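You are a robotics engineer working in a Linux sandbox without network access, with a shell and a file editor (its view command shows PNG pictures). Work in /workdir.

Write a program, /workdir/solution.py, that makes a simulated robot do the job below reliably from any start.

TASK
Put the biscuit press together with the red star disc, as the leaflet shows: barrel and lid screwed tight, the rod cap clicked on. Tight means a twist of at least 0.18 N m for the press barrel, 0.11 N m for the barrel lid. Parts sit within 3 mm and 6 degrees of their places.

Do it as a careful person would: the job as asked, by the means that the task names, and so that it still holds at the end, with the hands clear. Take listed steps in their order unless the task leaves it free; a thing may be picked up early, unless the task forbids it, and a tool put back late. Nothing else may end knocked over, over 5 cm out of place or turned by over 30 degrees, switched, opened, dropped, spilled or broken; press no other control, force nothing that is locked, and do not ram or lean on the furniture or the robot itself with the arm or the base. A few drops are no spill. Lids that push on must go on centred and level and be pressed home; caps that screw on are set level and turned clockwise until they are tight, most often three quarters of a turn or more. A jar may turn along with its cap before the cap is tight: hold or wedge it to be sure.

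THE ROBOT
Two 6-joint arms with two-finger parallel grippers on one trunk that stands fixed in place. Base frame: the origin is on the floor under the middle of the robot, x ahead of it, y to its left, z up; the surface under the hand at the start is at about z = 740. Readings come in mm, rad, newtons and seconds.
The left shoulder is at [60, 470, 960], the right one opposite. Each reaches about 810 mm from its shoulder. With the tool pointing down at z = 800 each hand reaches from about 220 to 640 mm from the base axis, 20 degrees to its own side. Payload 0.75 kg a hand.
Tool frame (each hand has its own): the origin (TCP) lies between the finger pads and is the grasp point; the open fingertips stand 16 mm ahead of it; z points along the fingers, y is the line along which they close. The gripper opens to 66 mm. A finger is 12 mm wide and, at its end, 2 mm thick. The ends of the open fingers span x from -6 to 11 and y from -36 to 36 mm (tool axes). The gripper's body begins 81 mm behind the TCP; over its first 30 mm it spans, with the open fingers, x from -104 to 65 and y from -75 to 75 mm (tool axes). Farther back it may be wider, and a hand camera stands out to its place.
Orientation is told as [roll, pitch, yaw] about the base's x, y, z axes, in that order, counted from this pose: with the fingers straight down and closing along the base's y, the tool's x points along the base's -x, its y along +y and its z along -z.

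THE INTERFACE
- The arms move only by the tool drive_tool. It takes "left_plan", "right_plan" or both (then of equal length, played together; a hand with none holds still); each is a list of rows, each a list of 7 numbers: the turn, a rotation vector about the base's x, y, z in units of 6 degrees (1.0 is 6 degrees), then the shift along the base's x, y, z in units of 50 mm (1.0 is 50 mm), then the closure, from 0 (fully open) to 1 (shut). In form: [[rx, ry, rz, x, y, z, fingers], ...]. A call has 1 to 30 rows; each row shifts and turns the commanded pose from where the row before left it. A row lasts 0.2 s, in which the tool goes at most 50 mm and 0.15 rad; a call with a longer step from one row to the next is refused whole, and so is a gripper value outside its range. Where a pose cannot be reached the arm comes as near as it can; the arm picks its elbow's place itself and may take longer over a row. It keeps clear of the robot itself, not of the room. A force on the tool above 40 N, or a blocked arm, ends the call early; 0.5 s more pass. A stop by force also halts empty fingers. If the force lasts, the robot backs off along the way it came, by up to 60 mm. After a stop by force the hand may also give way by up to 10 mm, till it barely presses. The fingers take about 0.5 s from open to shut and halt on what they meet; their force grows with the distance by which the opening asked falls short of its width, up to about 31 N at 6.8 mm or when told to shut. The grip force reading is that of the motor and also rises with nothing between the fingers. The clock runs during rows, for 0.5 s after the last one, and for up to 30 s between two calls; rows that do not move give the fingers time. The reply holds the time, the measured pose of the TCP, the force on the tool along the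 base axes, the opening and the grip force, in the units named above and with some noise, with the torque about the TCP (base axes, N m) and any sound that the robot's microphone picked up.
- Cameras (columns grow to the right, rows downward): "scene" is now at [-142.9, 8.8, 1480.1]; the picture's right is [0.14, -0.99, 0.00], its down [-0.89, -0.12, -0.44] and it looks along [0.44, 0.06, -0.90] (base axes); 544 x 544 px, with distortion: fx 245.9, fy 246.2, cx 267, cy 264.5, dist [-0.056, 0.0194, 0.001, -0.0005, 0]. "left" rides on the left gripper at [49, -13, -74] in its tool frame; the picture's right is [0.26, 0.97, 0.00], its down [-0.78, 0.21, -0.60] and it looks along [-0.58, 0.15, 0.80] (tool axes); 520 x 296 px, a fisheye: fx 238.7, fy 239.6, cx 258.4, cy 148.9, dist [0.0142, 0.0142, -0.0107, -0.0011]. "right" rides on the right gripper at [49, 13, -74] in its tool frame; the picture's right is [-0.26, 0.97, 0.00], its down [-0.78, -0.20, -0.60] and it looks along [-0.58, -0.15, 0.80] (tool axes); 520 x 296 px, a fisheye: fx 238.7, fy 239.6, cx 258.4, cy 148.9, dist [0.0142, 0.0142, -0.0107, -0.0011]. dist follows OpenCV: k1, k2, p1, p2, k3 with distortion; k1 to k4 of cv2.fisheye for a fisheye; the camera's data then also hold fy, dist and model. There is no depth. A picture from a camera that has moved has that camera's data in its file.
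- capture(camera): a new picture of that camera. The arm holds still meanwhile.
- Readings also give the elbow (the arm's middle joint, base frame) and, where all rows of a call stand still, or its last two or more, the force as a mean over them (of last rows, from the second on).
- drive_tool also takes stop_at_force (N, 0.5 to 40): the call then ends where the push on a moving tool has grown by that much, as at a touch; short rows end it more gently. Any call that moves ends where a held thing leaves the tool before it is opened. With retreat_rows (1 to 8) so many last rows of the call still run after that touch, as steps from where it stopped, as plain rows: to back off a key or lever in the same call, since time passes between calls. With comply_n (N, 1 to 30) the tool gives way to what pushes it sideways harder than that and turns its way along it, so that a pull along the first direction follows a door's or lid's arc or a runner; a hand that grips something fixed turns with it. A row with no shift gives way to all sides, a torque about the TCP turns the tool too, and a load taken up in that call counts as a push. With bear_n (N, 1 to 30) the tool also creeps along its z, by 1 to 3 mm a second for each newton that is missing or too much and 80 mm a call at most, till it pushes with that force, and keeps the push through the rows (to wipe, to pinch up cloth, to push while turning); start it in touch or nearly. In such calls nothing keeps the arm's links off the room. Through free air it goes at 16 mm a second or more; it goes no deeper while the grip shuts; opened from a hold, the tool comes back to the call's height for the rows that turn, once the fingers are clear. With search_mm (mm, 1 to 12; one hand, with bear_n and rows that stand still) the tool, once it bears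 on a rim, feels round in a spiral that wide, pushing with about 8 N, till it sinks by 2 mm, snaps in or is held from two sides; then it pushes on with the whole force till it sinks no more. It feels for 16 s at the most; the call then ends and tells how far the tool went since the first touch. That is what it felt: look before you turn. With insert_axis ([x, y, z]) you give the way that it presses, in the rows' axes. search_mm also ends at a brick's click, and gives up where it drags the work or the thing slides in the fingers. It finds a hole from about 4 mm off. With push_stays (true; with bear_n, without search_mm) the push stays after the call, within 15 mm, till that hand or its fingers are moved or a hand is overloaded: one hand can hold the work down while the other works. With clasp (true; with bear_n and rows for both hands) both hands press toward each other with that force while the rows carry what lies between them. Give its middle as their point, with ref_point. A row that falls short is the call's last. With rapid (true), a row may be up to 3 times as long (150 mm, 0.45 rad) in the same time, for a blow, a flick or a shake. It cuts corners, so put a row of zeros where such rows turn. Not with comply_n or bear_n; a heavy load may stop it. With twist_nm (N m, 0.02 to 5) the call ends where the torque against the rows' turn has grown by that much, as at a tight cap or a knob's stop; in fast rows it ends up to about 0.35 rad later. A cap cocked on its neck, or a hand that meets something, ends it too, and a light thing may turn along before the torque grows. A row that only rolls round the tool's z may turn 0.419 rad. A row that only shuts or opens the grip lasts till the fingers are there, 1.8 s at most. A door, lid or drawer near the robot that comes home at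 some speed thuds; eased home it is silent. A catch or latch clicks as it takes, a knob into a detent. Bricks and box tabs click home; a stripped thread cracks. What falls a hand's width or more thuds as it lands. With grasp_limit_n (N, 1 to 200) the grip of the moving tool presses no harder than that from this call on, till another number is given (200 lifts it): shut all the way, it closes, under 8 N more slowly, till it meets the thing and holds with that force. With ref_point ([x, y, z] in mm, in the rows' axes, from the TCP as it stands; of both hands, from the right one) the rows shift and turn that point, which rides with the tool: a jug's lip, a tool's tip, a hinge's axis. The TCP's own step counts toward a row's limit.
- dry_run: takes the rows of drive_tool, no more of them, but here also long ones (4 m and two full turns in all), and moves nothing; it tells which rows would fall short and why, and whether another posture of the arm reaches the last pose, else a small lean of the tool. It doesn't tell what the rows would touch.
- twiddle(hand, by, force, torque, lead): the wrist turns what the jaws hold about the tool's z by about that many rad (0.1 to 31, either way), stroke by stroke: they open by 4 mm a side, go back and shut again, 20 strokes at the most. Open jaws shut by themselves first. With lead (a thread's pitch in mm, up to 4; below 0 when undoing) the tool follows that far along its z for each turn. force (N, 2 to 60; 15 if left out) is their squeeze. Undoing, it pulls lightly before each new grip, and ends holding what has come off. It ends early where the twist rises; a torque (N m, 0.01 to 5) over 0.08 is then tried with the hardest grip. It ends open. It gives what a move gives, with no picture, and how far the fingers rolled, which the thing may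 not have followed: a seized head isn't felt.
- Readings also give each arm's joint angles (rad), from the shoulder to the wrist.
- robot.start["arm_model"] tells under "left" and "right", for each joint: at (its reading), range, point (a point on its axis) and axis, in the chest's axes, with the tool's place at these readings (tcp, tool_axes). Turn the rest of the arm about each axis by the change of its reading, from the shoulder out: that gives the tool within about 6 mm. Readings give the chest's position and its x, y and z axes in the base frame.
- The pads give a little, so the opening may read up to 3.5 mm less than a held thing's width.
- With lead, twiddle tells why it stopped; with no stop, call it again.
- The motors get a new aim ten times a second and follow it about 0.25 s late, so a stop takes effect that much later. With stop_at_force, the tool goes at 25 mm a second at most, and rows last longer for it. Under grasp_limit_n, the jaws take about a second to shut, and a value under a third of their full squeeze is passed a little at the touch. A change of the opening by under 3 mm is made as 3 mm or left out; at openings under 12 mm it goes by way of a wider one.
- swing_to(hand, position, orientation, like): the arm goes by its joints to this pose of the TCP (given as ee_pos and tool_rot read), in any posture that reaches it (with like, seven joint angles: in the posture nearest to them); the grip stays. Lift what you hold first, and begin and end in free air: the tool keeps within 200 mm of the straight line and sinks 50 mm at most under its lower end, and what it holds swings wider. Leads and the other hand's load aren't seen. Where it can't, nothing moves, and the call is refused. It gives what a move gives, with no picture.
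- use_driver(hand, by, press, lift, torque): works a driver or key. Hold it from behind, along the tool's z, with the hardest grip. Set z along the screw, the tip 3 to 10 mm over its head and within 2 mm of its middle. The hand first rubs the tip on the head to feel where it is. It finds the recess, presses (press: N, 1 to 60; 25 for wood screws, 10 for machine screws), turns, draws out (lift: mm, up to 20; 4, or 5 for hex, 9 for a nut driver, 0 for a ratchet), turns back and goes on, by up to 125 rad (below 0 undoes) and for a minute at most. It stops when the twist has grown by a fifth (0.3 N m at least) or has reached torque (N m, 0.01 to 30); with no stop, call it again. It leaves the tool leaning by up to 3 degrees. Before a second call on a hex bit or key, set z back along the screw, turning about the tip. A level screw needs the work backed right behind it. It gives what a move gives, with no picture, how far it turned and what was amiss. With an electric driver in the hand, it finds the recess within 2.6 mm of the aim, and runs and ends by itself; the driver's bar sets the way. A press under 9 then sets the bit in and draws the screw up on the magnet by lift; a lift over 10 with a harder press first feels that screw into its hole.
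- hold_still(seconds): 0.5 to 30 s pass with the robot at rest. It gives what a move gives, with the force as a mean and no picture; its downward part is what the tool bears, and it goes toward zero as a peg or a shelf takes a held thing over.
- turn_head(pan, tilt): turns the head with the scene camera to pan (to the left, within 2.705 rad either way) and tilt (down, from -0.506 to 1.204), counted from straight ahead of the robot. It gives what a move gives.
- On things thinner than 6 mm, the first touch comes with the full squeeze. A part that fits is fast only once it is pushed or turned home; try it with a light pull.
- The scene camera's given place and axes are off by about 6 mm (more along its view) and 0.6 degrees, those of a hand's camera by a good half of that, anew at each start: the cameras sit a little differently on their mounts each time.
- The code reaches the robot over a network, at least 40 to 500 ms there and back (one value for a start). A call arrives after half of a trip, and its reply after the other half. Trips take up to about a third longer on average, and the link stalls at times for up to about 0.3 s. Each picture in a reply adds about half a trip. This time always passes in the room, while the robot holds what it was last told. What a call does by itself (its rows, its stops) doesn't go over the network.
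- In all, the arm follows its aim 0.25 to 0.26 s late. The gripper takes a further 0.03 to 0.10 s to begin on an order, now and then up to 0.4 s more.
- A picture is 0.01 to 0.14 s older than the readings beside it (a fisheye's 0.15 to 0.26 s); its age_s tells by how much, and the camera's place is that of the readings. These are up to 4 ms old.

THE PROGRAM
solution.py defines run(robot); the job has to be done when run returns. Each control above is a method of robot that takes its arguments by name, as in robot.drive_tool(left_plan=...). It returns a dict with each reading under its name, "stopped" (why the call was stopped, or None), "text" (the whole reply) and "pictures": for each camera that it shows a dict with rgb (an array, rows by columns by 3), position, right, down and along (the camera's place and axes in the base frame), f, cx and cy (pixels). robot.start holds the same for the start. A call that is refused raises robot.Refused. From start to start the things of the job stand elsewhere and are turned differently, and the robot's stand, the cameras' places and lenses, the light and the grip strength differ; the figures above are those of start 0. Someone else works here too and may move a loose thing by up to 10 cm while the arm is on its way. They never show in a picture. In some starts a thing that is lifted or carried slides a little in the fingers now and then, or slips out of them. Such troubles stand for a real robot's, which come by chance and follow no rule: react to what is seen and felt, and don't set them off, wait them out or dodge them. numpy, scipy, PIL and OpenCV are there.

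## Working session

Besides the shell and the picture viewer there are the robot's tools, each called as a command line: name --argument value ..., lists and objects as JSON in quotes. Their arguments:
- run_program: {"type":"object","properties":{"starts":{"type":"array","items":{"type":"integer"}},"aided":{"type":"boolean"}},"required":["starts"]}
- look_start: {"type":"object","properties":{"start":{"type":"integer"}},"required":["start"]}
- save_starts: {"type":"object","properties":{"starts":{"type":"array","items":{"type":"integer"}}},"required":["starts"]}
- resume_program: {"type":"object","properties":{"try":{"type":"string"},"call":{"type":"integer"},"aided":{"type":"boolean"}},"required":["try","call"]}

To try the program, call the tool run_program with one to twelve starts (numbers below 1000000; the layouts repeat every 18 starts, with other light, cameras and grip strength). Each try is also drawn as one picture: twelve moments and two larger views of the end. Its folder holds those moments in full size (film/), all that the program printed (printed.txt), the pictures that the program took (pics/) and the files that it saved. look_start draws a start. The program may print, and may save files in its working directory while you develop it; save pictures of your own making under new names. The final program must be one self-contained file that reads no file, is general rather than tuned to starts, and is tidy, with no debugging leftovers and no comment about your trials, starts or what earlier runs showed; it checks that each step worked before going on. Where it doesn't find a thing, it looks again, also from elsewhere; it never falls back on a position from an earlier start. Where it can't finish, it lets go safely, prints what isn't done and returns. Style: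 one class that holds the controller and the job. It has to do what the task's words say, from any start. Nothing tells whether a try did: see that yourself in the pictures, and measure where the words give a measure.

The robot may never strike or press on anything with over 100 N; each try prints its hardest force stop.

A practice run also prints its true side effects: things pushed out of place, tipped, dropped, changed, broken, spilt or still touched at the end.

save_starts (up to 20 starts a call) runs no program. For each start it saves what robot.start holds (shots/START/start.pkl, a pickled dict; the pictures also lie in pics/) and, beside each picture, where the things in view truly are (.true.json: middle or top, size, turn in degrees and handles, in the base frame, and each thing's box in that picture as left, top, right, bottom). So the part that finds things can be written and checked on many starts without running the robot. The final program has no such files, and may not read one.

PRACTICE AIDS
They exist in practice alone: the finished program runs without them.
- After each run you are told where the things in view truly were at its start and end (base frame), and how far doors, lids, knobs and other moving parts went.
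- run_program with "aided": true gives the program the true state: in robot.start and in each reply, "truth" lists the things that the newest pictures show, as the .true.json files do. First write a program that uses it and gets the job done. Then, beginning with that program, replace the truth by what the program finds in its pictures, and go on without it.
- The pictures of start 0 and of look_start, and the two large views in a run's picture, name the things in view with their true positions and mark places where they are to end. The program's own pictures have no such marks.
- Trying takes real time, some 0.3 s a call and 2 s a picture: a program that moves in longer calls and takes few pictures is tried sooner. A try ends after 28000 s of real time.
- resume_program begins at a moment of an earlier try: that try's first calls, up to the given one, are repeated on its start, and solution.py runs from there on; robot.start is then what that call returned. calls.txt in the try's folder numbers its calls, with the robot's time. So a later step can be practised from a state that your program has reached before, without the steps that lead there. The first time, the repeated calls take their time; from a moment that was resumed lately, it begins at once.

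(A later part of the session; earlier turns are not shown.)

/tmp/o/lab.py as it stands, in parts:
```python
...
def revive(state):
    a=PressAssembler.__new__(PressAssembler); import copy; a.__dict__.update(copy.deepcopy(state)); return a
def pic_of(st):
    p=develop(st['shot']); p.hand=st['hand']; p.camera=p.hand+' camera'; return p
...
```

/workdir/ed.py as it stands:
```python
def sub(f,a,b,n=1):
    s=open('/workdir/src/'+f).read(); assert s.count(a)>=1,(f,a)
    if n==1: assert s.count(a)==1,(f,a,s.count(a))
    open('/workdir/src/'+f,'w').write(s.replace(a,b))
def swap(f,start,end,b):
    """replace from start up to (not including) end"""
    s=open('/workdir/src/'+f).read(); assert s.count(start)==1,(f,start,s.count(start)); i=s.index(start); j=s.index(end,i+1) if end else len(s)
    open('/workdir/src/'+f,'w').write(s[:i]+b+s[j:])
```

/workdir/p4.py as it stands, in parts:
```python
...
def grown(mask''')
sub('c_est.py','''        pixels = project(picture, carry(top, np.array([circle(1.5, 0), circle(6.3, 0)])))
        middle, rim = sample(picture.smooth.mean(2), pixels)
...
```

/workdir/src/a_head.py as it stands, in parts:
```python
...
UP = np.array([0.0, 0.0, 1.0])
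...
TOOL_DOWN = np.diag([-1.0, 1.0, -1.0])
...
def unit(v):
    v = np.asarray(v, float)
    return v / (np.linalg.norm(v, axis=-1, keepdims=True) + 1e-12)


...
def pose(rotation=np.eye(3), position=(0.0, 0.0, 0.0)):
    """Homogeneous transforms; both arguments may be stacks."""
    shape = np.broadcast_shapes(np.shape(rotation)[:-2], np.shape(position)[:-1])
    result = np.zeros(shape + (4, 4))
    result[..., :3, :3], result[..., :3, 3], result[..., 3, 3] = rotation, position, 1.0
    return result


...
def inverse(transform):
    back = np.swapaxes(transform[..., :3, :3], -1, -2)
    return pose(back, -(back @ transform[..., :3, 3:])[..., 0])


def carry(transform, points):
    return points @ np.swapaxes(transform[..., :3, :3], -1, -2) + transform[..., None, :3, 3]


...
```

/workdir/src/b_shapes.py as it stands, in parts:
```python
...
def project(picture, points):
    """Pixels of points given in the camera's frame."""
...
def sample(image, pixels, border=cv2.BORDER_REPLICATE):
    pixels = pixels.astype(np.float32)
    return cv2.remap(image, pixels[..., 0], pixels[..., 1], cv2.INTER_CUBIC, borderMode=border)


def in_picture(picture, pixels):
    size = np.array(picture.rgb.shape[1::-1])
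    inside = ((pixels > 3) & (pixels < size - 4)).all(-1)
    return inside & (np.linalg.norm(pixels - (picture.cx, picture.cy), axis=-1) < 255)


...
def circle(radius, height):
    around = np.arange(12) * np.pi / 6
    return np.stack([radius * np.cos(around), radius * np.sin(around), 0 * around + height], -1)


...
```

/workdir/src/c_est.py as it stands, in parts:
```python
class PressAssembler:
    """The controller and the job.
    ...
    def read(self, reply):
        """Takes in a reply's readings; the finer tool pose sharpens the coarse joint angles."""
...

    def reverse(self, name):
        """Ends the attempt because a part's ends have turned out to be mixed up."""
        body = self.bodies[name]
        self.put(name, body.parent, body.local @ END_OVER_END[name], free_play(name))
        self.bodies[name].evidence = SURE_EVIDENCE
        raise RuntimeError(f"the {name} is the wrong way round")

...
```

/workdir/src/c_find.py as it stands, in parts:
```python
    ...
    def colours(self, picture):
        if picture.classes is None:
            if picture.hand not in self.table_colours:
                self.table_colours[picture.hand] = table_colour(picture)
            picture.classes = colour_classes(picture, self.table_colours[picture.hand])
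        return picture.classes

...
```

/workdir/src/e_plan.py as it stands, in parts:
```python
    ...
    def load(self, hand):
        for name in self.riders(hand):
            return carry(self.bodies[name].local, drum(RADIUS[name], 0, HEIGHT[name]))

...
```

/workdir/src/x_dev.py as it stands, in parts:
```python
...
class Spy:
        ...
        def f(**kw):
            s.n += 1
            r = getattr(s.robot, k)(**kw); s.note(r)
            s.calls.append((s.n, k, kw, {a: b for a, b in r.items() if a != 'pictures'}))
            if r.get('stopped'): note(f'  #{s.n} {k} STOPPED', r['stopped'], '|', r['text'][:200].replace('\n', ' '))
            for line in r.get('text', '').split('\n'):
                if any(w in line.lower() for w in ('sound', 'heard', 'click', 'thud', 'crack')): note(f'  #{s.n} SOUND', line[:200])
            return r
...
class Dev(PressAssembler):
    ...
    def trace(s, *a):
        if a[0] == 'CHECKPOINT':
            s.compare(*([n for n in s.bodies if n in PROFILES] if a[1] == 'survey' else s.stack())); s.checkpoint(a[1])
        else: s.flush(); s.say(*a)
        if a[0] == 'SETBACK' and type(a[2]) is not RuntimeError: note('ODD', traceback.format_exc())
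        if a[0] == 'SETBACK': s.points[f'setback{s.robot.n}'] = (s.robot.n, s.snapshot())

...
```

View /workdir/v/m.png

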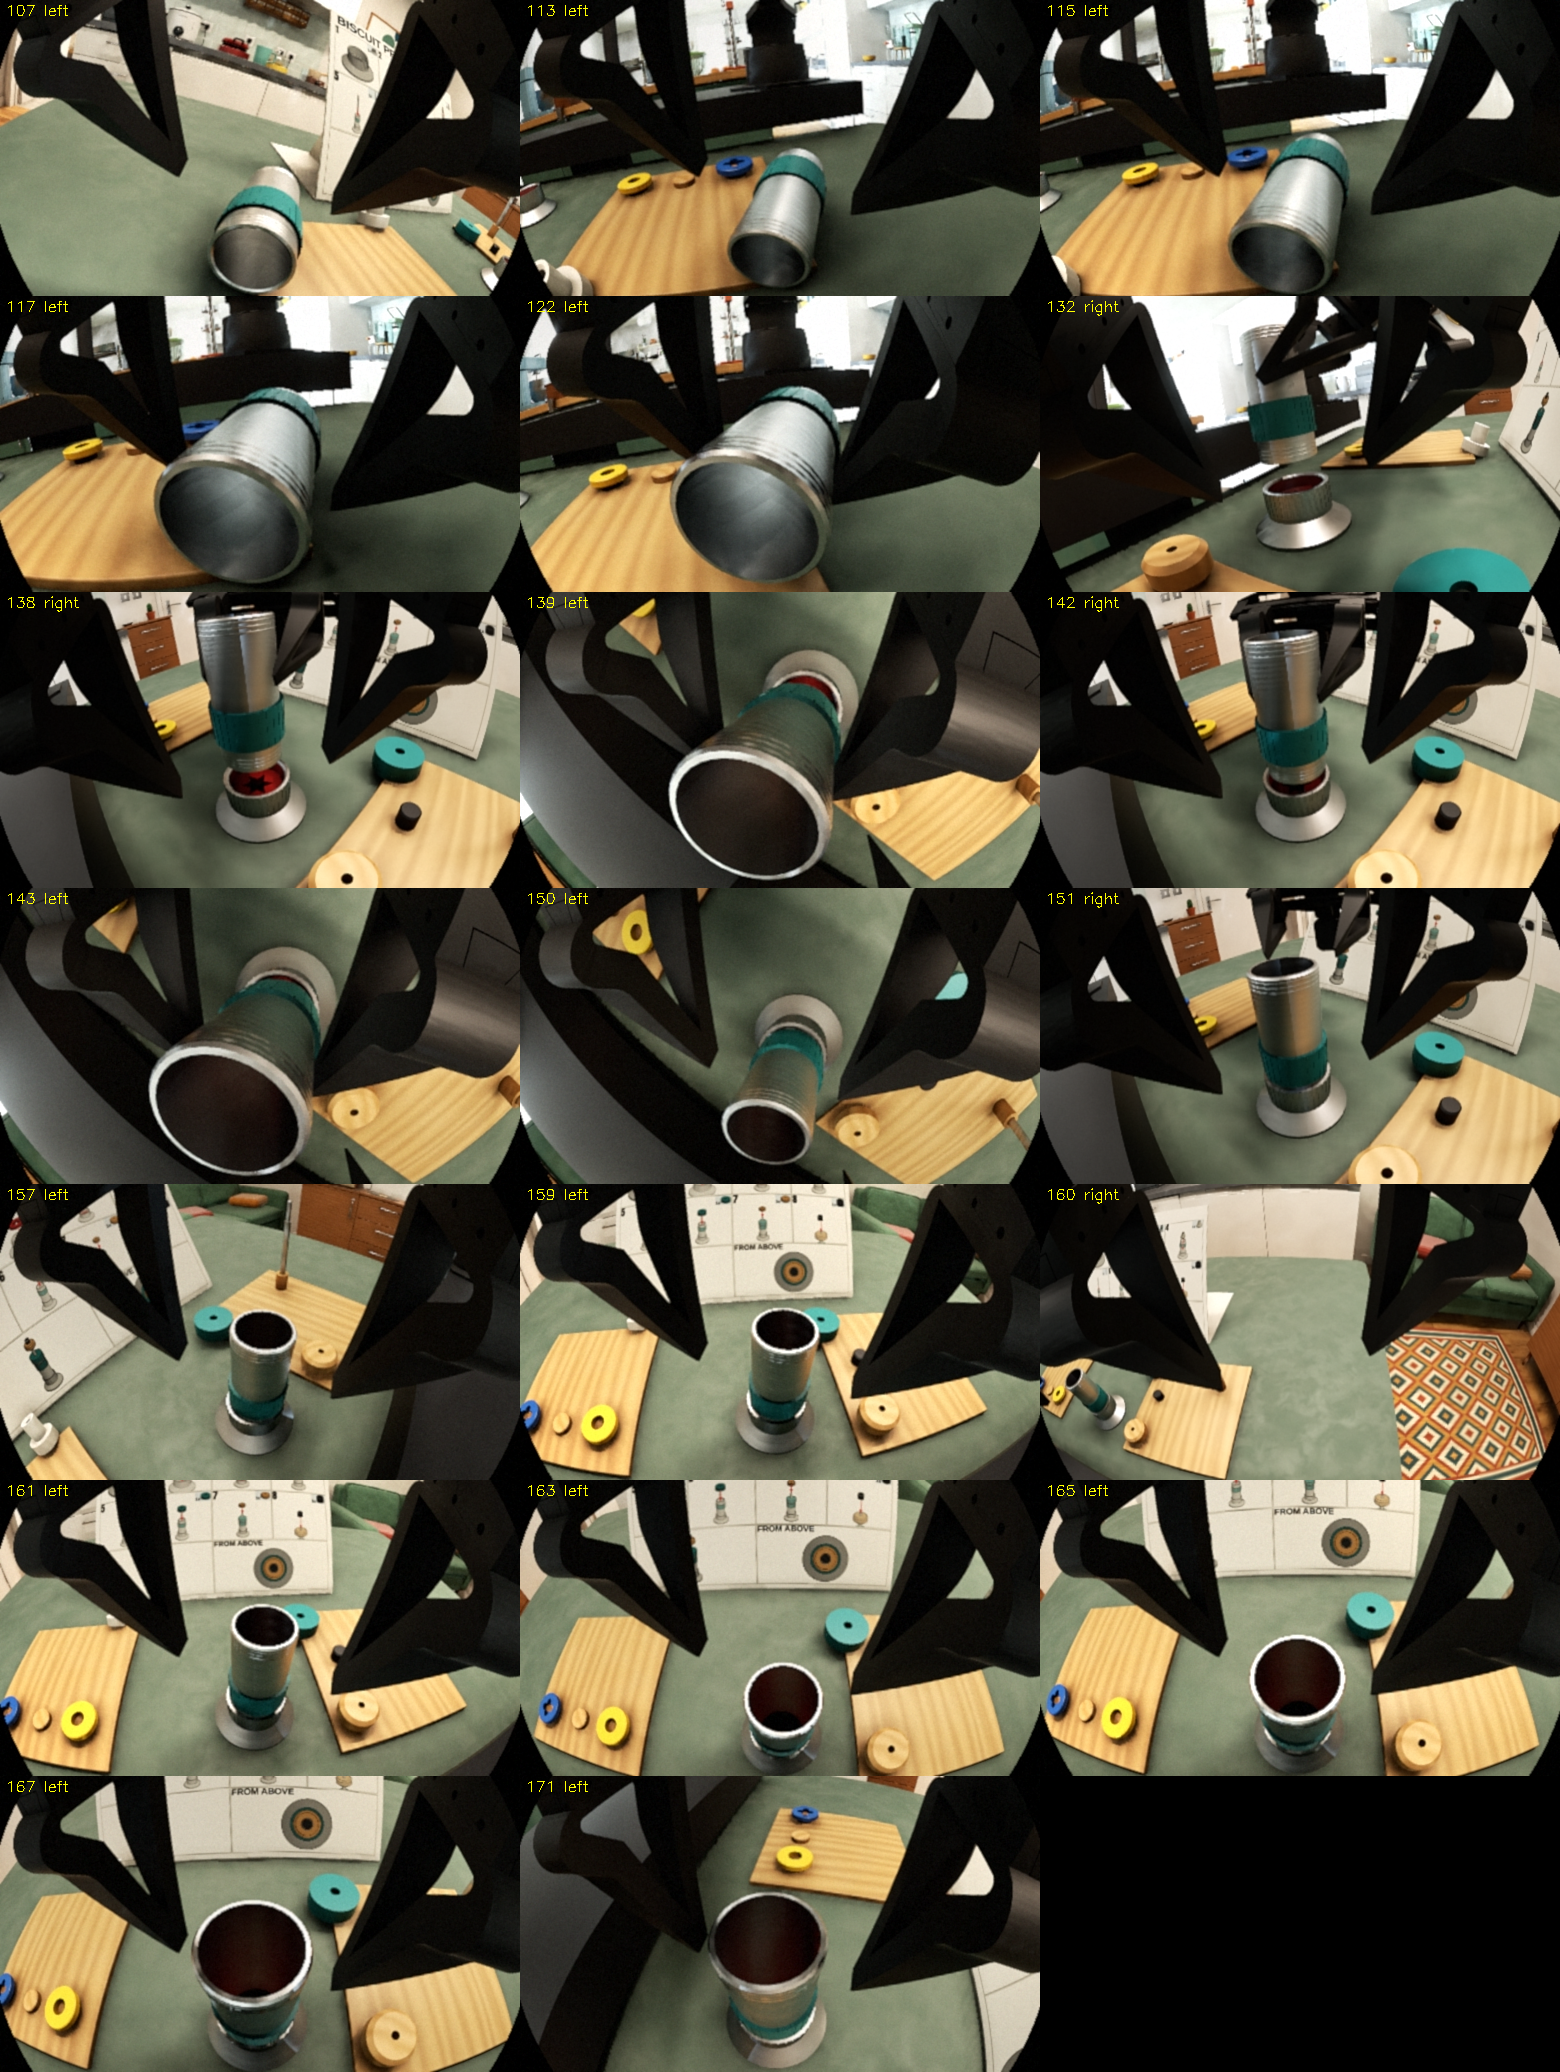

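```bash
cd /workdir; python3 - <<'E'
exec(open('/workdir/ed.py').read())
sub('c_est.py','''    def reverse(self, name):''','''    def shows_band(self, picture, seen):
        """Whether the barrel's teal band shows near what is taken for its bottom, rather than near its top."""
        eye = inverse(seen)[:3, 3]
        near_side = circle(25, 0)[circle(1, 0) @ unit(eye * (1, 1, 0)) > 0.6]
        pixels = project(picture, carry(seen, near_side + np.array([26, 32, 38, 62, 68, 74])[:, None, None] * UP))
        teal = sample(self.colours(picture)["teal"], pixels) * in_picture(picture, pixels)
        self.trace('band', teal[:3].mean(), teal[3:].mean())
        return teal[:3].mean() > 0.45 + teal[3:].mean()

    def reverse(self, name):''')
E
cat > t28.py <<'E'
exec(open('lab.py').read().split("if __name__")[0])
log=[]; PressAssembler.trace=lambda s,*a: log.append(a); R=[]
for d in sorted(glob.glob('runs/03[37]_start*')+glob.glob('runs/03[12]_start*'))[int(sys.argv[1])::2]:
    try: L=pickle.load(open(d+'/log.pkl','rb'))
    except Exception: continue
    for st in L['states']:
        fs=[f for n,r,f,_ in st['fits'] if n=='barrel' and r]
        if not fs: continue
        p=pic_of(st); a=revive(st['state']); f=fs[-1]
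        a.shows_band(p,f.pose); x=log[-1][1:]
        a.shows_band(p,f.pose@pose(TOOL_DOWN,100*UP)); b=st['state']['bodies'].get('barrel')
        R.append((d[5:],st['n'],str(b and b.parent),*x,*log[-1][1:]))
pickle.dump(R,open(f'v/r28_{sys.argv[1]}.pkl','wb'))
E
time (python3 t28.py 0 & python3 t28.py 1; wait); python3 - <<'E'
import pickle,numpy as np
R=sorted(pickle.load(open('/workdir/v/r28_0.pkl','rb'))+pickle.load(open('/workdir/v/r28_1.pkl','rb')))
print(len(R),'flagged/near:',*['%s/%d %s %.2f %.2f;'%r[:5] for r in R if r[3]>r[4]+.1])
for par in ('None','left','right','ring'):
    A=np.array([r[3:] for r in R if r[2]==par and r[0]!='037_start126'])
    if len(A): print(par,len(A),'caught if flipped',(A[:,2]>.45+A[:,3]).mean().round(2),(A[:,2]>.3+A[:,3]).mean().round(2))
E
```

```text
841 flagged/near: 032_start98/136 None 1.02 -0.02; 037_start126/107 None 1.00 0.00; 037_start126/113 None 1.00 0.00; 037_start126/115 None 1.00 0.00; 037_start126/117 None 0.68 0.08; 037_start126/122 left 0.37 0.04; 037_start126/132 left 0.66 0.00; 037_start126/138 left 1.00 0.00; 037_start126/139 left 1.00 0.43; 037_start126/142 left 0.69 0.00; 037_start126/143 left 1.01 0.41; 037_start126/159 None 0.42 0.00; 037_start126/160 ring 1.01 -0.00; 037_start126/161 ring 1.00 0.00; 037_start126/163 ring 1.01 0.22; 037_start126/165 ring 1.00 0.45; 037_start126/167 ring 1.00 0.27; 037_start126/171 ring 1.01 0.51; 037_start126/193 ring 1.00 0.37; 037_start126/215 ring 1.00 0.19; 037_start126/236 ring 1.00 0.26; 037_start126/249 ring 1.00 0.51; 037_start126/264 ring 1.00 0.52; 037_start126/279 ring 1.01 0.32; 037_start126/306 ring 0.98 0.28; 037_start126/317 ring 1.00 0.18; 037_start126/338 None 0.34 0.00; 037_start126/340 ring 0.71 0.28; 037_start126/342 ring 0.98 0.19; 037_start126/344 ring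 1.00 0.04; 037_start126/348 ring 1.00 0.40; 037_start126/370 ring 1.02 0.04; 037_start126/372 ring 1.01 -0.00;
None 163 caught if flipped 0.97 0.97
left 229 caught if flipped 0.97 0.97
ring 416 caught if flipped 1.0 1.0
real	0m33.715s
user	0m42.386s
sys	0m3.676s
```

```bash
cd /workdir; awk -F'[# ]+' '$2>=284 && $2<=345' runs/037_start120/log.txt | sed -E 's/ t[0-9]+//; s/\[\]$//' | cut -c1-150 | tail -36
```

```text
#286 l open press 0.45/390 d0.5,0.1 s1 | piston 0.50/198 d0.6,1.6 s2 | rod 0.52/199 d1.3,0.7 s1
#287 r open press 0.47/106 d0.6,0.4 s2 | rod 0.54/43 d2.7,0.6 s5
#287 miss [ 0.4  0.1 -0.7] 0.66
#288 sank rod 149.36 [ -0.2  -0.8 139.6] [-0.5, -1.6, -0.3] 
#289 lowered rod 127.56 0 [  0.1  -1.2 127.1] [2.5, 6.6, 0.2] 
#290 lowered rod 115.11 0.0 [ -1.8   1.4 118.9] [2.0, 2.4, 9.2] 
#291 lowered rod 106.95 1.73 [ -2.8   1.2 111.5] [1.4, 2.8, 9.6] 
#292 lowered rod 99.53 3.79 [ -1.7   0.6 101.1] [1.1, 2.3, 9.5] 
#293 lowered rod 89.06 4.48 [-0.3 -0.3 88. ] [0.0, 0.2, 8.0] 
#294 lowered rod 75.96 3.98 [ 0.1 -0.  76.5] [-0.4, 0.4, 8.7] 
#295 lowered rod 64.49 4.22 [-0.4  0.1 63.9] [1.5, 1.4, 9.1] 
#296 lowered rod 51.86 3.94 [-0.2 -0.2 52.3] [1.8, 1.5, 10.0] 
#297 lowered rod 40.31 4.14 [-0.4  0.1 39.7] [0.3, 0.0, 11.4] 
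#298 lowered rod 31 3.88 [-3.1  3.  36.9] [0.9, 2.9, 16.8] 
#299 lowered rod 31 6.52 [-2.   1.3 36.8] [1.3, 5.1, 19.1] 
#300 lowered rod 31 9.13 [-1.4  1.  36.8] [-1.8, -2.3, 16.0] 
#301 lowered rod 31 11.76 [ 0.1 -0.3 36.8] [-1.1, -2.4, 19.4] 
#302 lowered rod 31 14.37 [-0.7  1.2 36.8] [-1.1, -1.7, 24.2] 
#303 lowered rod 31 16.99 [-0.1  0.6 36.7] [-0.7, -0.5, 28.7] 
#307 l open press 0.44/413 d1.2,0.4 s4 | rod 0.20/206 d0.0,0.0 s0
#308 l open press 0.45/414 d1.0,0.4 s3 | rod 0.41/151 d3.0,1.7 s2
#309 r open press 0.68/218 d2.1,0.5 s1 | piston 0.51/87 d5.1,0.7 s0 | rod? 0.25/56 d4.1,2.5 s0
#309 confirm rod 41 [ 0.8  0.2 46.5] 5.9
#309 SETBACK fit_rod the rod doesn't sit right
#309 plan rod left cost 0.9 lean 12 h 140 w 26.6 [-1.   0.5  1.1 -0.2  1.5 -2.3]
#318 l open press 0.52/437 d0.8,0.2 s0 | rod? 0.24/50 d6.1,3.8 s0
#318 SETBACK fit_rod the rod isn't as it was seen
#319 l open press 0.53/437 d0.1,0.2 s0 | rod 0.46/81 d0.0,0.0 s5
#319 plan rod left cost 0.0 lean 12 h 140 w 26.6 [-1.   0.4  1.3 -0.2  1.3 -2.3]
#322 l open press 0.58/327 d0.7,0.2 s1 | rod 0.50/57 d2.8,0.5 s1
#325 l open press 0.63/384 d0.5,0.1 s0 | rod 0.49/77 d7.5,0.6 s2
#333 grip rod at [-0.5  0.   0.1] axis [ 10.7  -0.8 -56.3]
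#334    width 5.9 32.7
#334 l open press 0.59/441 d0.7,0.2 s0 | rod 0.41/121 d1.0,0.1 s0
#335 l rod 0.42/58 d3.7,0.7 s4
#342 r open press 0.50/734 d0.9,0.4 s1 | rod 0.67/61 d3.4,0.3 s2
```

```bash
cd /workdir && ls src && wc -l src/*.py && grep -n "shows_band\|shows_hole\|END_OVER_END\|def reverse\|def enter\|def evidence" src/*.py
```

```text
a_head.py
b_shapes.py
c_est.py
c_find.py
d_motion.py
e_plan.py
f_job.py
g_steps.py
x_dev.py
   156 src/a_head.py
   393 src/b_shapes.py
   359 src/c_est.py
   327 src/c_find.py
   168 src/d_motion.py
   135 src/e_plan.py
   390 src/f_job.py
   168 src/g_steps.py
   141 src/x_dev.py
  2237 total
src/b_shapes.py:388:END_OVER_END = {name: pose(TOOL_DOWN, HEIGHT[name] * UP) for name in ("cap", "rod")}  # their ends look alike
src/c_est.py:296:            if name == "cap" and not self.entered(name) and self.shows_hole(picture, fit.pose):
src/c_est.py:301:    def shows_hole(self, picture, seen):
src/c_est.py:310:    def shows_band(self, picture, seen):
src/c_est.py:319:    def reverse(self, name):
src/c_est.py:322:        self.put(name, body.parent, body.local @ END_OVER_END[name], free_play(name))
src/c_find.py:64:    def evidence(self, picture, free, name, fit):
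src/c_find.py:164:    def enter(self, picture, name, fit):
src/c_find.py:169:            same = found @ END_OVER_END.get(name, np.eye(4)) if found[:3, 2] @ known[:3, 2] < -0.7 else found
src/f_job.py:220:    def entered(self, name, off=7.0, tilt=12 * DEG):
```

```bash
cd /workdir && cat src/c_est.py
```

```text
class PressAssembler:
    """The controller and the job.

    A Kalman filter holds the joints' zero errors, the cameras' mounts and the pose of every part.
    It is fed by fitting the parts' outlines to the edges in the hand cameras' pictures.
    """

    def __init__(self, robot):
        self.robot = robot
        self.random = np.random.default_rng(1)
        self.covariance = np.zeros((0, 0))
        self.arms, self.bodies = {}, {}
        self.bare_table = self.beyond_table = None
        self.table_colours, self.let_downs = {}, []
        self.base, self.base_placed, self.snapped = "ring", False, False
        for hand, side in zip(HANDS, (-1, 1)):
            start = robot.start
            self.arms[hand] = Record(
                shoulder=np.add(start["arm_model"][hand]["point"][1], start["chest position"]),
                signs=np.array([side, 1, 1, side, 1, side]), q=None, aim=None, bias=SAG.copy(),
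                closure=0.0, hold=None, error=np.zeros(12), at=self.add_states(np.r_[ZERO_ERROR, JOINT_DRIFT]))
            self.put(hand + " camera", hand, CAMERA_MOUNTS[hand], np.diag([3.5] * 3 + [0.3 * DEG] * 3)**2)
        self.read(robot.start)
        for arm in self.arms.values():
            arm.aim = arm.q

    # ---- Estimation

    def add_states(self, spread):
        first = len(self.covariance)
        self.covariance = np.pad(self.covariance, (0, len(spread)))
        self.covariance[first:, first:] = np.diag(np.square(spread))
        return slice(first, first + len(spread))

    def put(self, name, parent, local, doubt, play=None):
        """Forgets what was known of a body and sets it at a pose in its parent's frame.

        Its play is the covariance of a small move that it may make unnoticed.
        """
        at = self.bodies[name].at if name in self.bodies else self.add_states(np.zeros(6))
        self.covariance[at] = self.covariance[:, at] = 0
        self.bodies[name] = Record(parent=parent, local=local, at=at, evidence=0, views={},
                                   play=free_play(name) if play is None else play)
        self.loosen(name, doubt)

    def loosen(self, name, doubt):
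        at = self.bodies[name].at
        self.covariance[at, at] += doubt

    def frame(self, name):
        """A frame's pose in the base frame, and its twist for a change of each state."""
        twists = np.zeros((6, len(self.covariance)))
        if name is None:
            return np.eye(4), twists
        if name in HANDS:
            arm = self.arms[name]
            q = arm.q + arm.error[:6] + arm.error[6:]
            twists[:, arm.at] = np.tile(joint_twists(arm.shoulder, q), 2)
            return forward(arm.shoulder, q), twists
        body = self.bodies[name]
        parent, twists = self.frame(body.parent)
        twists[:, body.at] += adjoint(parent @ body.local)
        return parent @ body.local, twists

    def where(self, name):
        return self.frame(name)[0]

    def relative(self, name, reference):
        """A body's pose seen from another frame, and how each state shifts and turns it."""
        (body, body_twists), (origin, origin_twists) = self.frame(name), self.frame(reference)
        return inverse(origin) @ body, adjoint(inverse(body)) @ (body_twists - origin_twists)

    def attach(self, name, parent):
        """Lets a body ride on another frame from now on."""
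        body = self.bodies[name]
        body.local, sensitivity = self.relative(name, parent)
        change = np.eye(len(self.covariance))
        change[body.at] = sensitivity
        self.covariance = change @ self.covariance @ change.T
        body.parent = parent

    def merge(self, names, whole):
        """From now on some parts are one body, which has the frame of the first."""
        self.bodies[whole], *_ = [self.bodies.pop(name) for name in names]
        self.bodies[whole].views = {}
        for name in self.riders(names[0]):
            self.bodies[name].parent = whole
        if self.base in names:
            self.base = whole

    def riders(self, parent):
        return [name for name, body in self.bodies.items() if body.parent == parent and name in PROFILES]

    def stack(self):
        return [self.base] + self.riders(self.base)

    def middle(self, name):
        return carry(self.where(name), UP[None] * HEIGHT[name] / 2)[0]

    def correct(self, name, reference, measured, information):
        """Fuses a measurement of a body's pose in a reference frame."""
        total = np.zeros(len(self.covariance))
        for _ in range(3):
            expected, sensitivity = self.relative(name, reference)
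            spread = self.covariance @ sensitivity.T
            gain = spread @ np.linalg.solve(np.eye(6) + information @ sensitivity @ spread, information)
            step = gain @ (difference(expected, measured) + sensitivity @ total) - total
            total += step
            for arm in self.arms.values():
                arm.error += step[arm.at]
            for body in self.bodies.values():
                body.local = body.local @ nudge(step[body.at])
        self.covariance -= gain @ spread.T
        self.covariance = (self.covariance + self.covariance.T) / 2

    def read(self, reply):
        """Takes in a reply's readings; the finer tool pose sharpens the coarse joint angles."""
        self.reply = reply
        self.snapped |= "snap" in str(reply.get("heard"))
        for hand, arm in self.arms.items():
            q = np.delete(reply[hand + "_joint angles"], 2) * arm.signs
            tool = pose(Rotation.from_euler("xyz", reply[hand + "_tool_rot"]).as_matrix() @ TOOL_DOWN,
                        reply[hand + "_ee_pos"])
            q = self.refine_joints(hand, q, tool)
            if arm.q is not None:
                keep = np.ones(len(self.covariance))
                keep[arm.at][6:] = np.exp(-max(np.abs(q - arm.q).max() - 0.003, 0) / 1.2)
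                arm.error *= keep[arm.at]
                self.covariance *= np.outer(keep, keep)
                self.covariance[arm.at, arm.at][6:, 6:] += np.diag(JOINT_DRIFT**2 * (1 - keep[arm.at][6:]**2))
            arm.q, arm.width = q, reply[hand + "_width"]

    def refine_joints(self, hand, q, tool):
        shoulder = self.arms[hand].shoulder
        near = forward(shoulder, q)
        weights = np.array([1, 1, 1, 250, 250, 250])
        rates = weights[:, None] * (adjoint(inverse(near)) @ joint_twists(shoulder, q))
        gap = weights * difference(near, tool)
        return q + np.linalg.solve(rates.T @ rates + 2e3 * np.eye(6), rates.T @ gap)

    # ---- Vision

    def take_picture(self, hand, shot=None):
        picture = develop(shot or self.robot.capture(camera=hand)["pictures"][hand])
        arm = self.arms[hand]
        arm.q = self.refine_joints(hand, arm.q, picture.given @ inverse(CAMERA_MOUNTS[hand]))
        picture.hand, picture.camera = hand, hand + " camera"
        return picture

    def blockers(self, name, reference, hand=None):
        """The parts and the hands' pieces that may hide a part, in a reference frame."""
        origin = inverse(self.where(reference))
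        parts = [(PROFILES[other], inverse(origin @ self.where(other)))
                 for other in self.bodies if other in PROFILES and other != name]
        pieces = []
        for side, arm in self.arms.items():
            own = hand_pieces(arm.width)[:2 if side == hand else None]
            pieces += [(carry(origin @ self.where(side), corners), 1.2 if side == hand else 2.5)
                       for corners in own]
        return parts, pieces

    def model_edges(self, picture, name, seen, blockers):
        """The visible edge points of a body at pose `seen`: pixels, normals and pixel rates."""
        if name in PROFILES:
            eye = inverse(seen)[:3, 3]
            points, tangents, outward = outline(PROFILES[name], eye, 2 / picture.f)
            clear = ~behind_part(PROFILES[name], points + 0.2 * outward, eye)
            if picture.filtered:  # only the silhouette is left
                clear &= ~behind_part(PROFILES[name], points + 0.2 * outward, 2 * points - eye)
            points, tangents, outward = points[clear], tangents[clear], outward[clear]
        else:
            ends = np.stack([LEAFLET, np.roll(LEAFLET, 1, axis=0)], 1)
            if name in HANDS:
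                ends = FINGER_EDGES + (0, self.arms[name].width / 2, 0)
                ends = np.concatenate([ends, ends * (1, -1, 1)])
            points = np.linspace(ends[:, 0], ends[:, 1], 62)[1:-1].reshape(-1, 3)
            tangents, outward = np.tile(unit(ends[:, 1] - ends[:, 0]), (60, 1)), 0
        if name not in HANDS:
            lifted = carry(seen, points + 0.3 * outward)
            hidden = np.zeros(len(points), bool)
            for profile, into in blockers[0]:
                hidden |= behind_part(profile, carry(into, lifted), into[:3, 3])
            for corners, margin in blockers[1]:
                hidden |= behind_piece(corners, lifted, np.zeros(3), margin)
            points, tangents = points[~hidden], tangents[~hidden]
        pixels = project(picture, carry(seen, points))
        inside = in_picture(picture, pixels)
        points, tangents, pixels = points[inside], tangents[inside], pixels[inside]
        rates = np.stack([project(picture, carry(seen, points + 0.05 * axis)) - pixels
                          for axis in np.eye(3)], -1) / 0.05
        normals = unit((rates @ tangents[..., None])[..., 0])[:, ::-1] * (-1, 1)
        return pixels, normals, np.concatenate([rates, np.cross(points[:, None], rates)], -1)

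    def search(self, picture, edges, covariance):
        """The few likely pose changes that lay the model's edges best on the picture's."""
        some = self.random.permutation(len(edges[0]))[:150]
        pixels, normals, rates = (values[some] for values in edges)
        variances, axes = np.linalg.eigh(covariance)
        basis = axes * np.sqrt(np.maximum(variances, 0))
        rates = rates @ basis
        across = (normals[..., None] * rates).sum(1)
        local = np.linalg.cholesky(np.linalg.inv(across.T @ across / len(across) + 2 * np.eye(6)))
        layer = np.round(np.arctan2(normals[:, 1], normals[:, 0]) * 12 / np.pi).astype(int) % 12

        def merit(trials, level):
            maps = picture.maps[level]
            u, v = (np.clip(pixels[:, i] + trials @ rates[:, i].T + 0.5, 0, maps.shape[2 - i] - 1).astype(int)
                    for i in (0, 1))
            return maps[layer, v, u].mean(-1) - 0.004 * (trials**2).sum(-1)

        trials = 1.1 * self.random.normal(size=(4000, 6))
        trials[0] = 0
        trials = trials[np.argsort(-merit(trials, 0))[:30]]
        for level, size in ((0, 1.2), (0, 0.8), (0, 0.6), (1, 0.6), (1, 0.4), (1, 0.3)):
            near = trials[:, None] + size * self.random.normal(size=(len(trials), 30, 6)) @ local.T
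            near[:, 0] = trials
            merits = merit(near, level)
            trials = near[np.arange(len(near)), merits.argmax(1)]
        chosen = []
        for trial in trials[np.argsort(-merits.max(1))]:
            if all(np.abs(across @ (trial - other)).max() > 1.5 for other in chosen):
                chosen.append(trial)
        return [basis @ trial for trial in chosen[:3]]

    def match(self, picture, name, expected, covariance):
        """Fits a body to the picture near its expected pose; None if too little of it can show."""
        if name == "disc" and name not in self.riders(self.base):  # the ring mirrors its red
            picture = red_only(picture)
        blockers = self.blockers(name, picture.camera, picture.hand)
        edges = self.model_edges(picture, name, expected, blockers)
        if len(edges[0]) < 15:
            return None
        prior = np.linalg.inv(covariance)
        fits = []
        for change in self.search(picture, edges, covariance):
            seen = expected @ nudge(change)
            for reach in (3, 2, 2):
                pixels, normals, rates = self.model_edges(picture, name, seen, blockers)
                if len(pixels) < 15:
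                    break
                rates = (normals[..., None] * rates).sum(1)
                offsets, weights = edge_candidates(picture, pixels, normals, reach)
                pull, step = prior @ difference(seen, expected), np.zeros(6)
                for noise in np.geomspace(reach / 2.5, 0.5, 6):
                    votes = weights * np.exp(-((offsets - (rates @ step)[:, None]) / noise)**2 / 2)
                    trust = (votes.sum(1) + 0.15) * noise**2
                    information = (rates.T * votes.sum(1) / trust) @ rates
                    step = np.linalg.solve(information + prior,
                                           rates.T @ ((votes * offsets).sum(1) / trust) + pull)
                seen = seen @ nudge(step)
            else:
                away = difference(expected, seen)
                score = votes.max(1).sum() / (max(len(votes), 0.8 * len(edges[0])) + 8)
                fits.append(Record(pose=seen, information=information, score=score, count=len(votes), pixels=pixels,
                                   normals=normals, support=votes.max(1), merit=score - 0.004 * away @ prior @ away))
        return max(fits, key=lambda fit: fit.merit, default=None)

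    def sight_edges(self, picture, name, size, turn_size):
        """Fits the straight edges of the open fingers or the leaflet, which are good to a shift and a turn."""
        expected, sensitivity = self.relative(name, picture.camera)
        floor = np.diag([size] * 3 + [turn_size] * 3)**2
        fit = self.match(picture, name, expected, sensitivity @ self.covariance @ sensitivity.T + floor)
        self.last_fit = fit
        if fit and fit.score > 0.5 and fit.count > 50:
            self.correct(name, picture.camera, fit.pose, with_noise(fit.information, floor))

    def track(self, picture, name):
        """Fits a part where it is thought to be, and farther off only if it fits clearly better there."""
        body = self.bodies[name]
        expected, sensitivity = self.relative(name, picture.camera)
        doubt = sensitivity @ self.covariance @ sensitivity.T
        view = self.same_view(picture, name, expected)
        best, best_merit = None, -np.inf
        for size, handicap in ((0.3, 0), (1.2, 0.05), (4, 0.1)):
            fit = self.match(picture, name, expected, doubt + size**2 * body.play)
            if fit and fit.merit - handicap > best_merit and (best is None or fit.count >= MANY_POINTS):
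                best, best_merit = fit, fit.merit - handicap
            if best is None or best.count < MANY_POINTS or best.score > (0.88 * view.score if view else 0.55):
                break
        self.last_fit = best
        return best

    def same_view(self, picture, name, seen):
        """The last view of a part by this camera, if it was from about the same place."""
        view, eye = self.bodies[name].views.get(picture.hand), inverse(seen)[:3, 3]
        return view if view and np.linalg.norm(eye - view.eye) < 0.1 * np.linalg.norm(eye) else None

    def observe(self, picture, name):
        """Updates a part from a picture. False if it should show but doesn't, None if it can't show."""
        if self.fallen_rod(name):
            return self.spot_rod(picture, LEAST_EVIDENCE, nearby=True)
        fit = self.track(picture, name)
        if fit and fit.score > LEAST_SCORE and self.fuse(picture, name, fit):
            if name == "cap" and not self.entered(name) and self.shows_hole(picture, fit.pose):
                self.reverse(name)
            return True
        return False if fit and fit.count > 60 else None

    def shows_hole(self, picture, seen):
        """Whether the cap's hole shows in what is taken for its top, which has to face up to the light."""
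        top = seen @ shift(z=HEIGHT["cap"])
        eye = inverse(top)[:3, 3]
        middle, rim = shades(picture, top, (1.5, 6.3))
        self.trace('cap top', self.where("cap")[2, 2], eye[2] * picture.f / (eye @ eye), np.percentile(middle, 30), rim.min(), np.median(rim))
        return (self.where("cap")[2, 2] > 0.8 and eye[2] * picture.f > 0.4 * eye @ eye and rim.min() > 12
                and np.percentile(middle, 30) < min(0.9 * rim.min(), 0.65 * np.median(rim)))

    def shows_band(self, picture, seen):
        """Whether the barrel's teal band shows near what is taken for its bottom, rather than near its top."""
        eye = inverse(seen)[:3, 3]
        near_side = circle(25, 0)[circle(1, 0) @ unit(eye * (1, 1, 0)) > 0.6]
        pixels = project(picture, carry(seen, near_side + np.array([26, 32, 38, 62, 68, 74])[:, None, None] * UP))
        teal = sample(self.colours(picture)["teal"], pixels) * in_picture(picture, pixels)
        self.trace('band', teal[:3].mean(), teal[3:].mean())
        return teal[:3].mean() > 0.45 + teal[3:].mean()

    def reverse(self, name):
        """Ends the attempt because a part's ends have turned out to be mixed up."""
        body = self.bodies[name]
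        self.put(name, body.parent, body.local @ END_OVER_END[name], free_play(name))
        self.bodies[name].evidence = SURE_EVIDENCE
        raise RuntimeError(f"the {name} is the wrong way round")

    def fuse(self, picture, name, fit):
        """Takes in a fit, unless it can't be right. One that comes as a surprise means that the part has strayed.

        A fit's errors stay the same as long as the viewpoint does, so they are states of the filter too.
        """
        body, image = self.bodies[name], f"{name} in the {picture.camera}"
        middle = adjoint(shift(z=HEIGHT[name] / 2))
        eye = inverse(fit.pose)[:3, 3]
        sight = eye - UP * HEIGHT[name] / 2
        pixel = np.linalg.norm(sight) / picture.f
        noise = np.diag([0.2 * pixel] * 3 + [0.005 + 0.5 * pixel / max(RADIUS[name], HEIGHT[name] / 2)] * 3)**2
        noise[:3, :3] += np.outer(sight, sight) * (0.003 + 0.4 * pixel / max(RADIUS[name], 10))**2
        noise = middle @ noise @ middle.T + 2 * np.linalg.inv(fit.information + np.linalg.inv(4 * free_play(name)))
        if not self.same_view(picture, name, fit.pose):
            self.put(image, name, np.eye(4), noise)
            body.views[picture.hand] = Record(eye=eye, score=fit.score)
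        view = body.views[picture.hand]
        view.score += 0.5 * (fit.score - view.score)
        information = with_noise(fit.information, 0.15 * noise)
        expected, sensitivity = self.relative(image, picture.camera)
        away, before = difference(expected, fit.pose), self.covariance.copy()
        for size in (0.3, 0.8, 2, 5, 12)[:None if fit.count >= MANY_POINTS else 2]:
            surprise = away @ with_noise(information, sensitivity @ self.covariance @ sensitivity.T) @ away
            fit.surprise = getattr(fit, 'surprise', surprise)
            if surprise < 25:
                self.correct(image, picture.camera, fit.pose, information)
                return True
            self.loosen(name, size**2 * body.play)
        self.covariance = before
        return False

    def look(self, hand, names):
        picture = self.take_picture(hand)
        return {name: self.observe(picture, name) for name in names}
```

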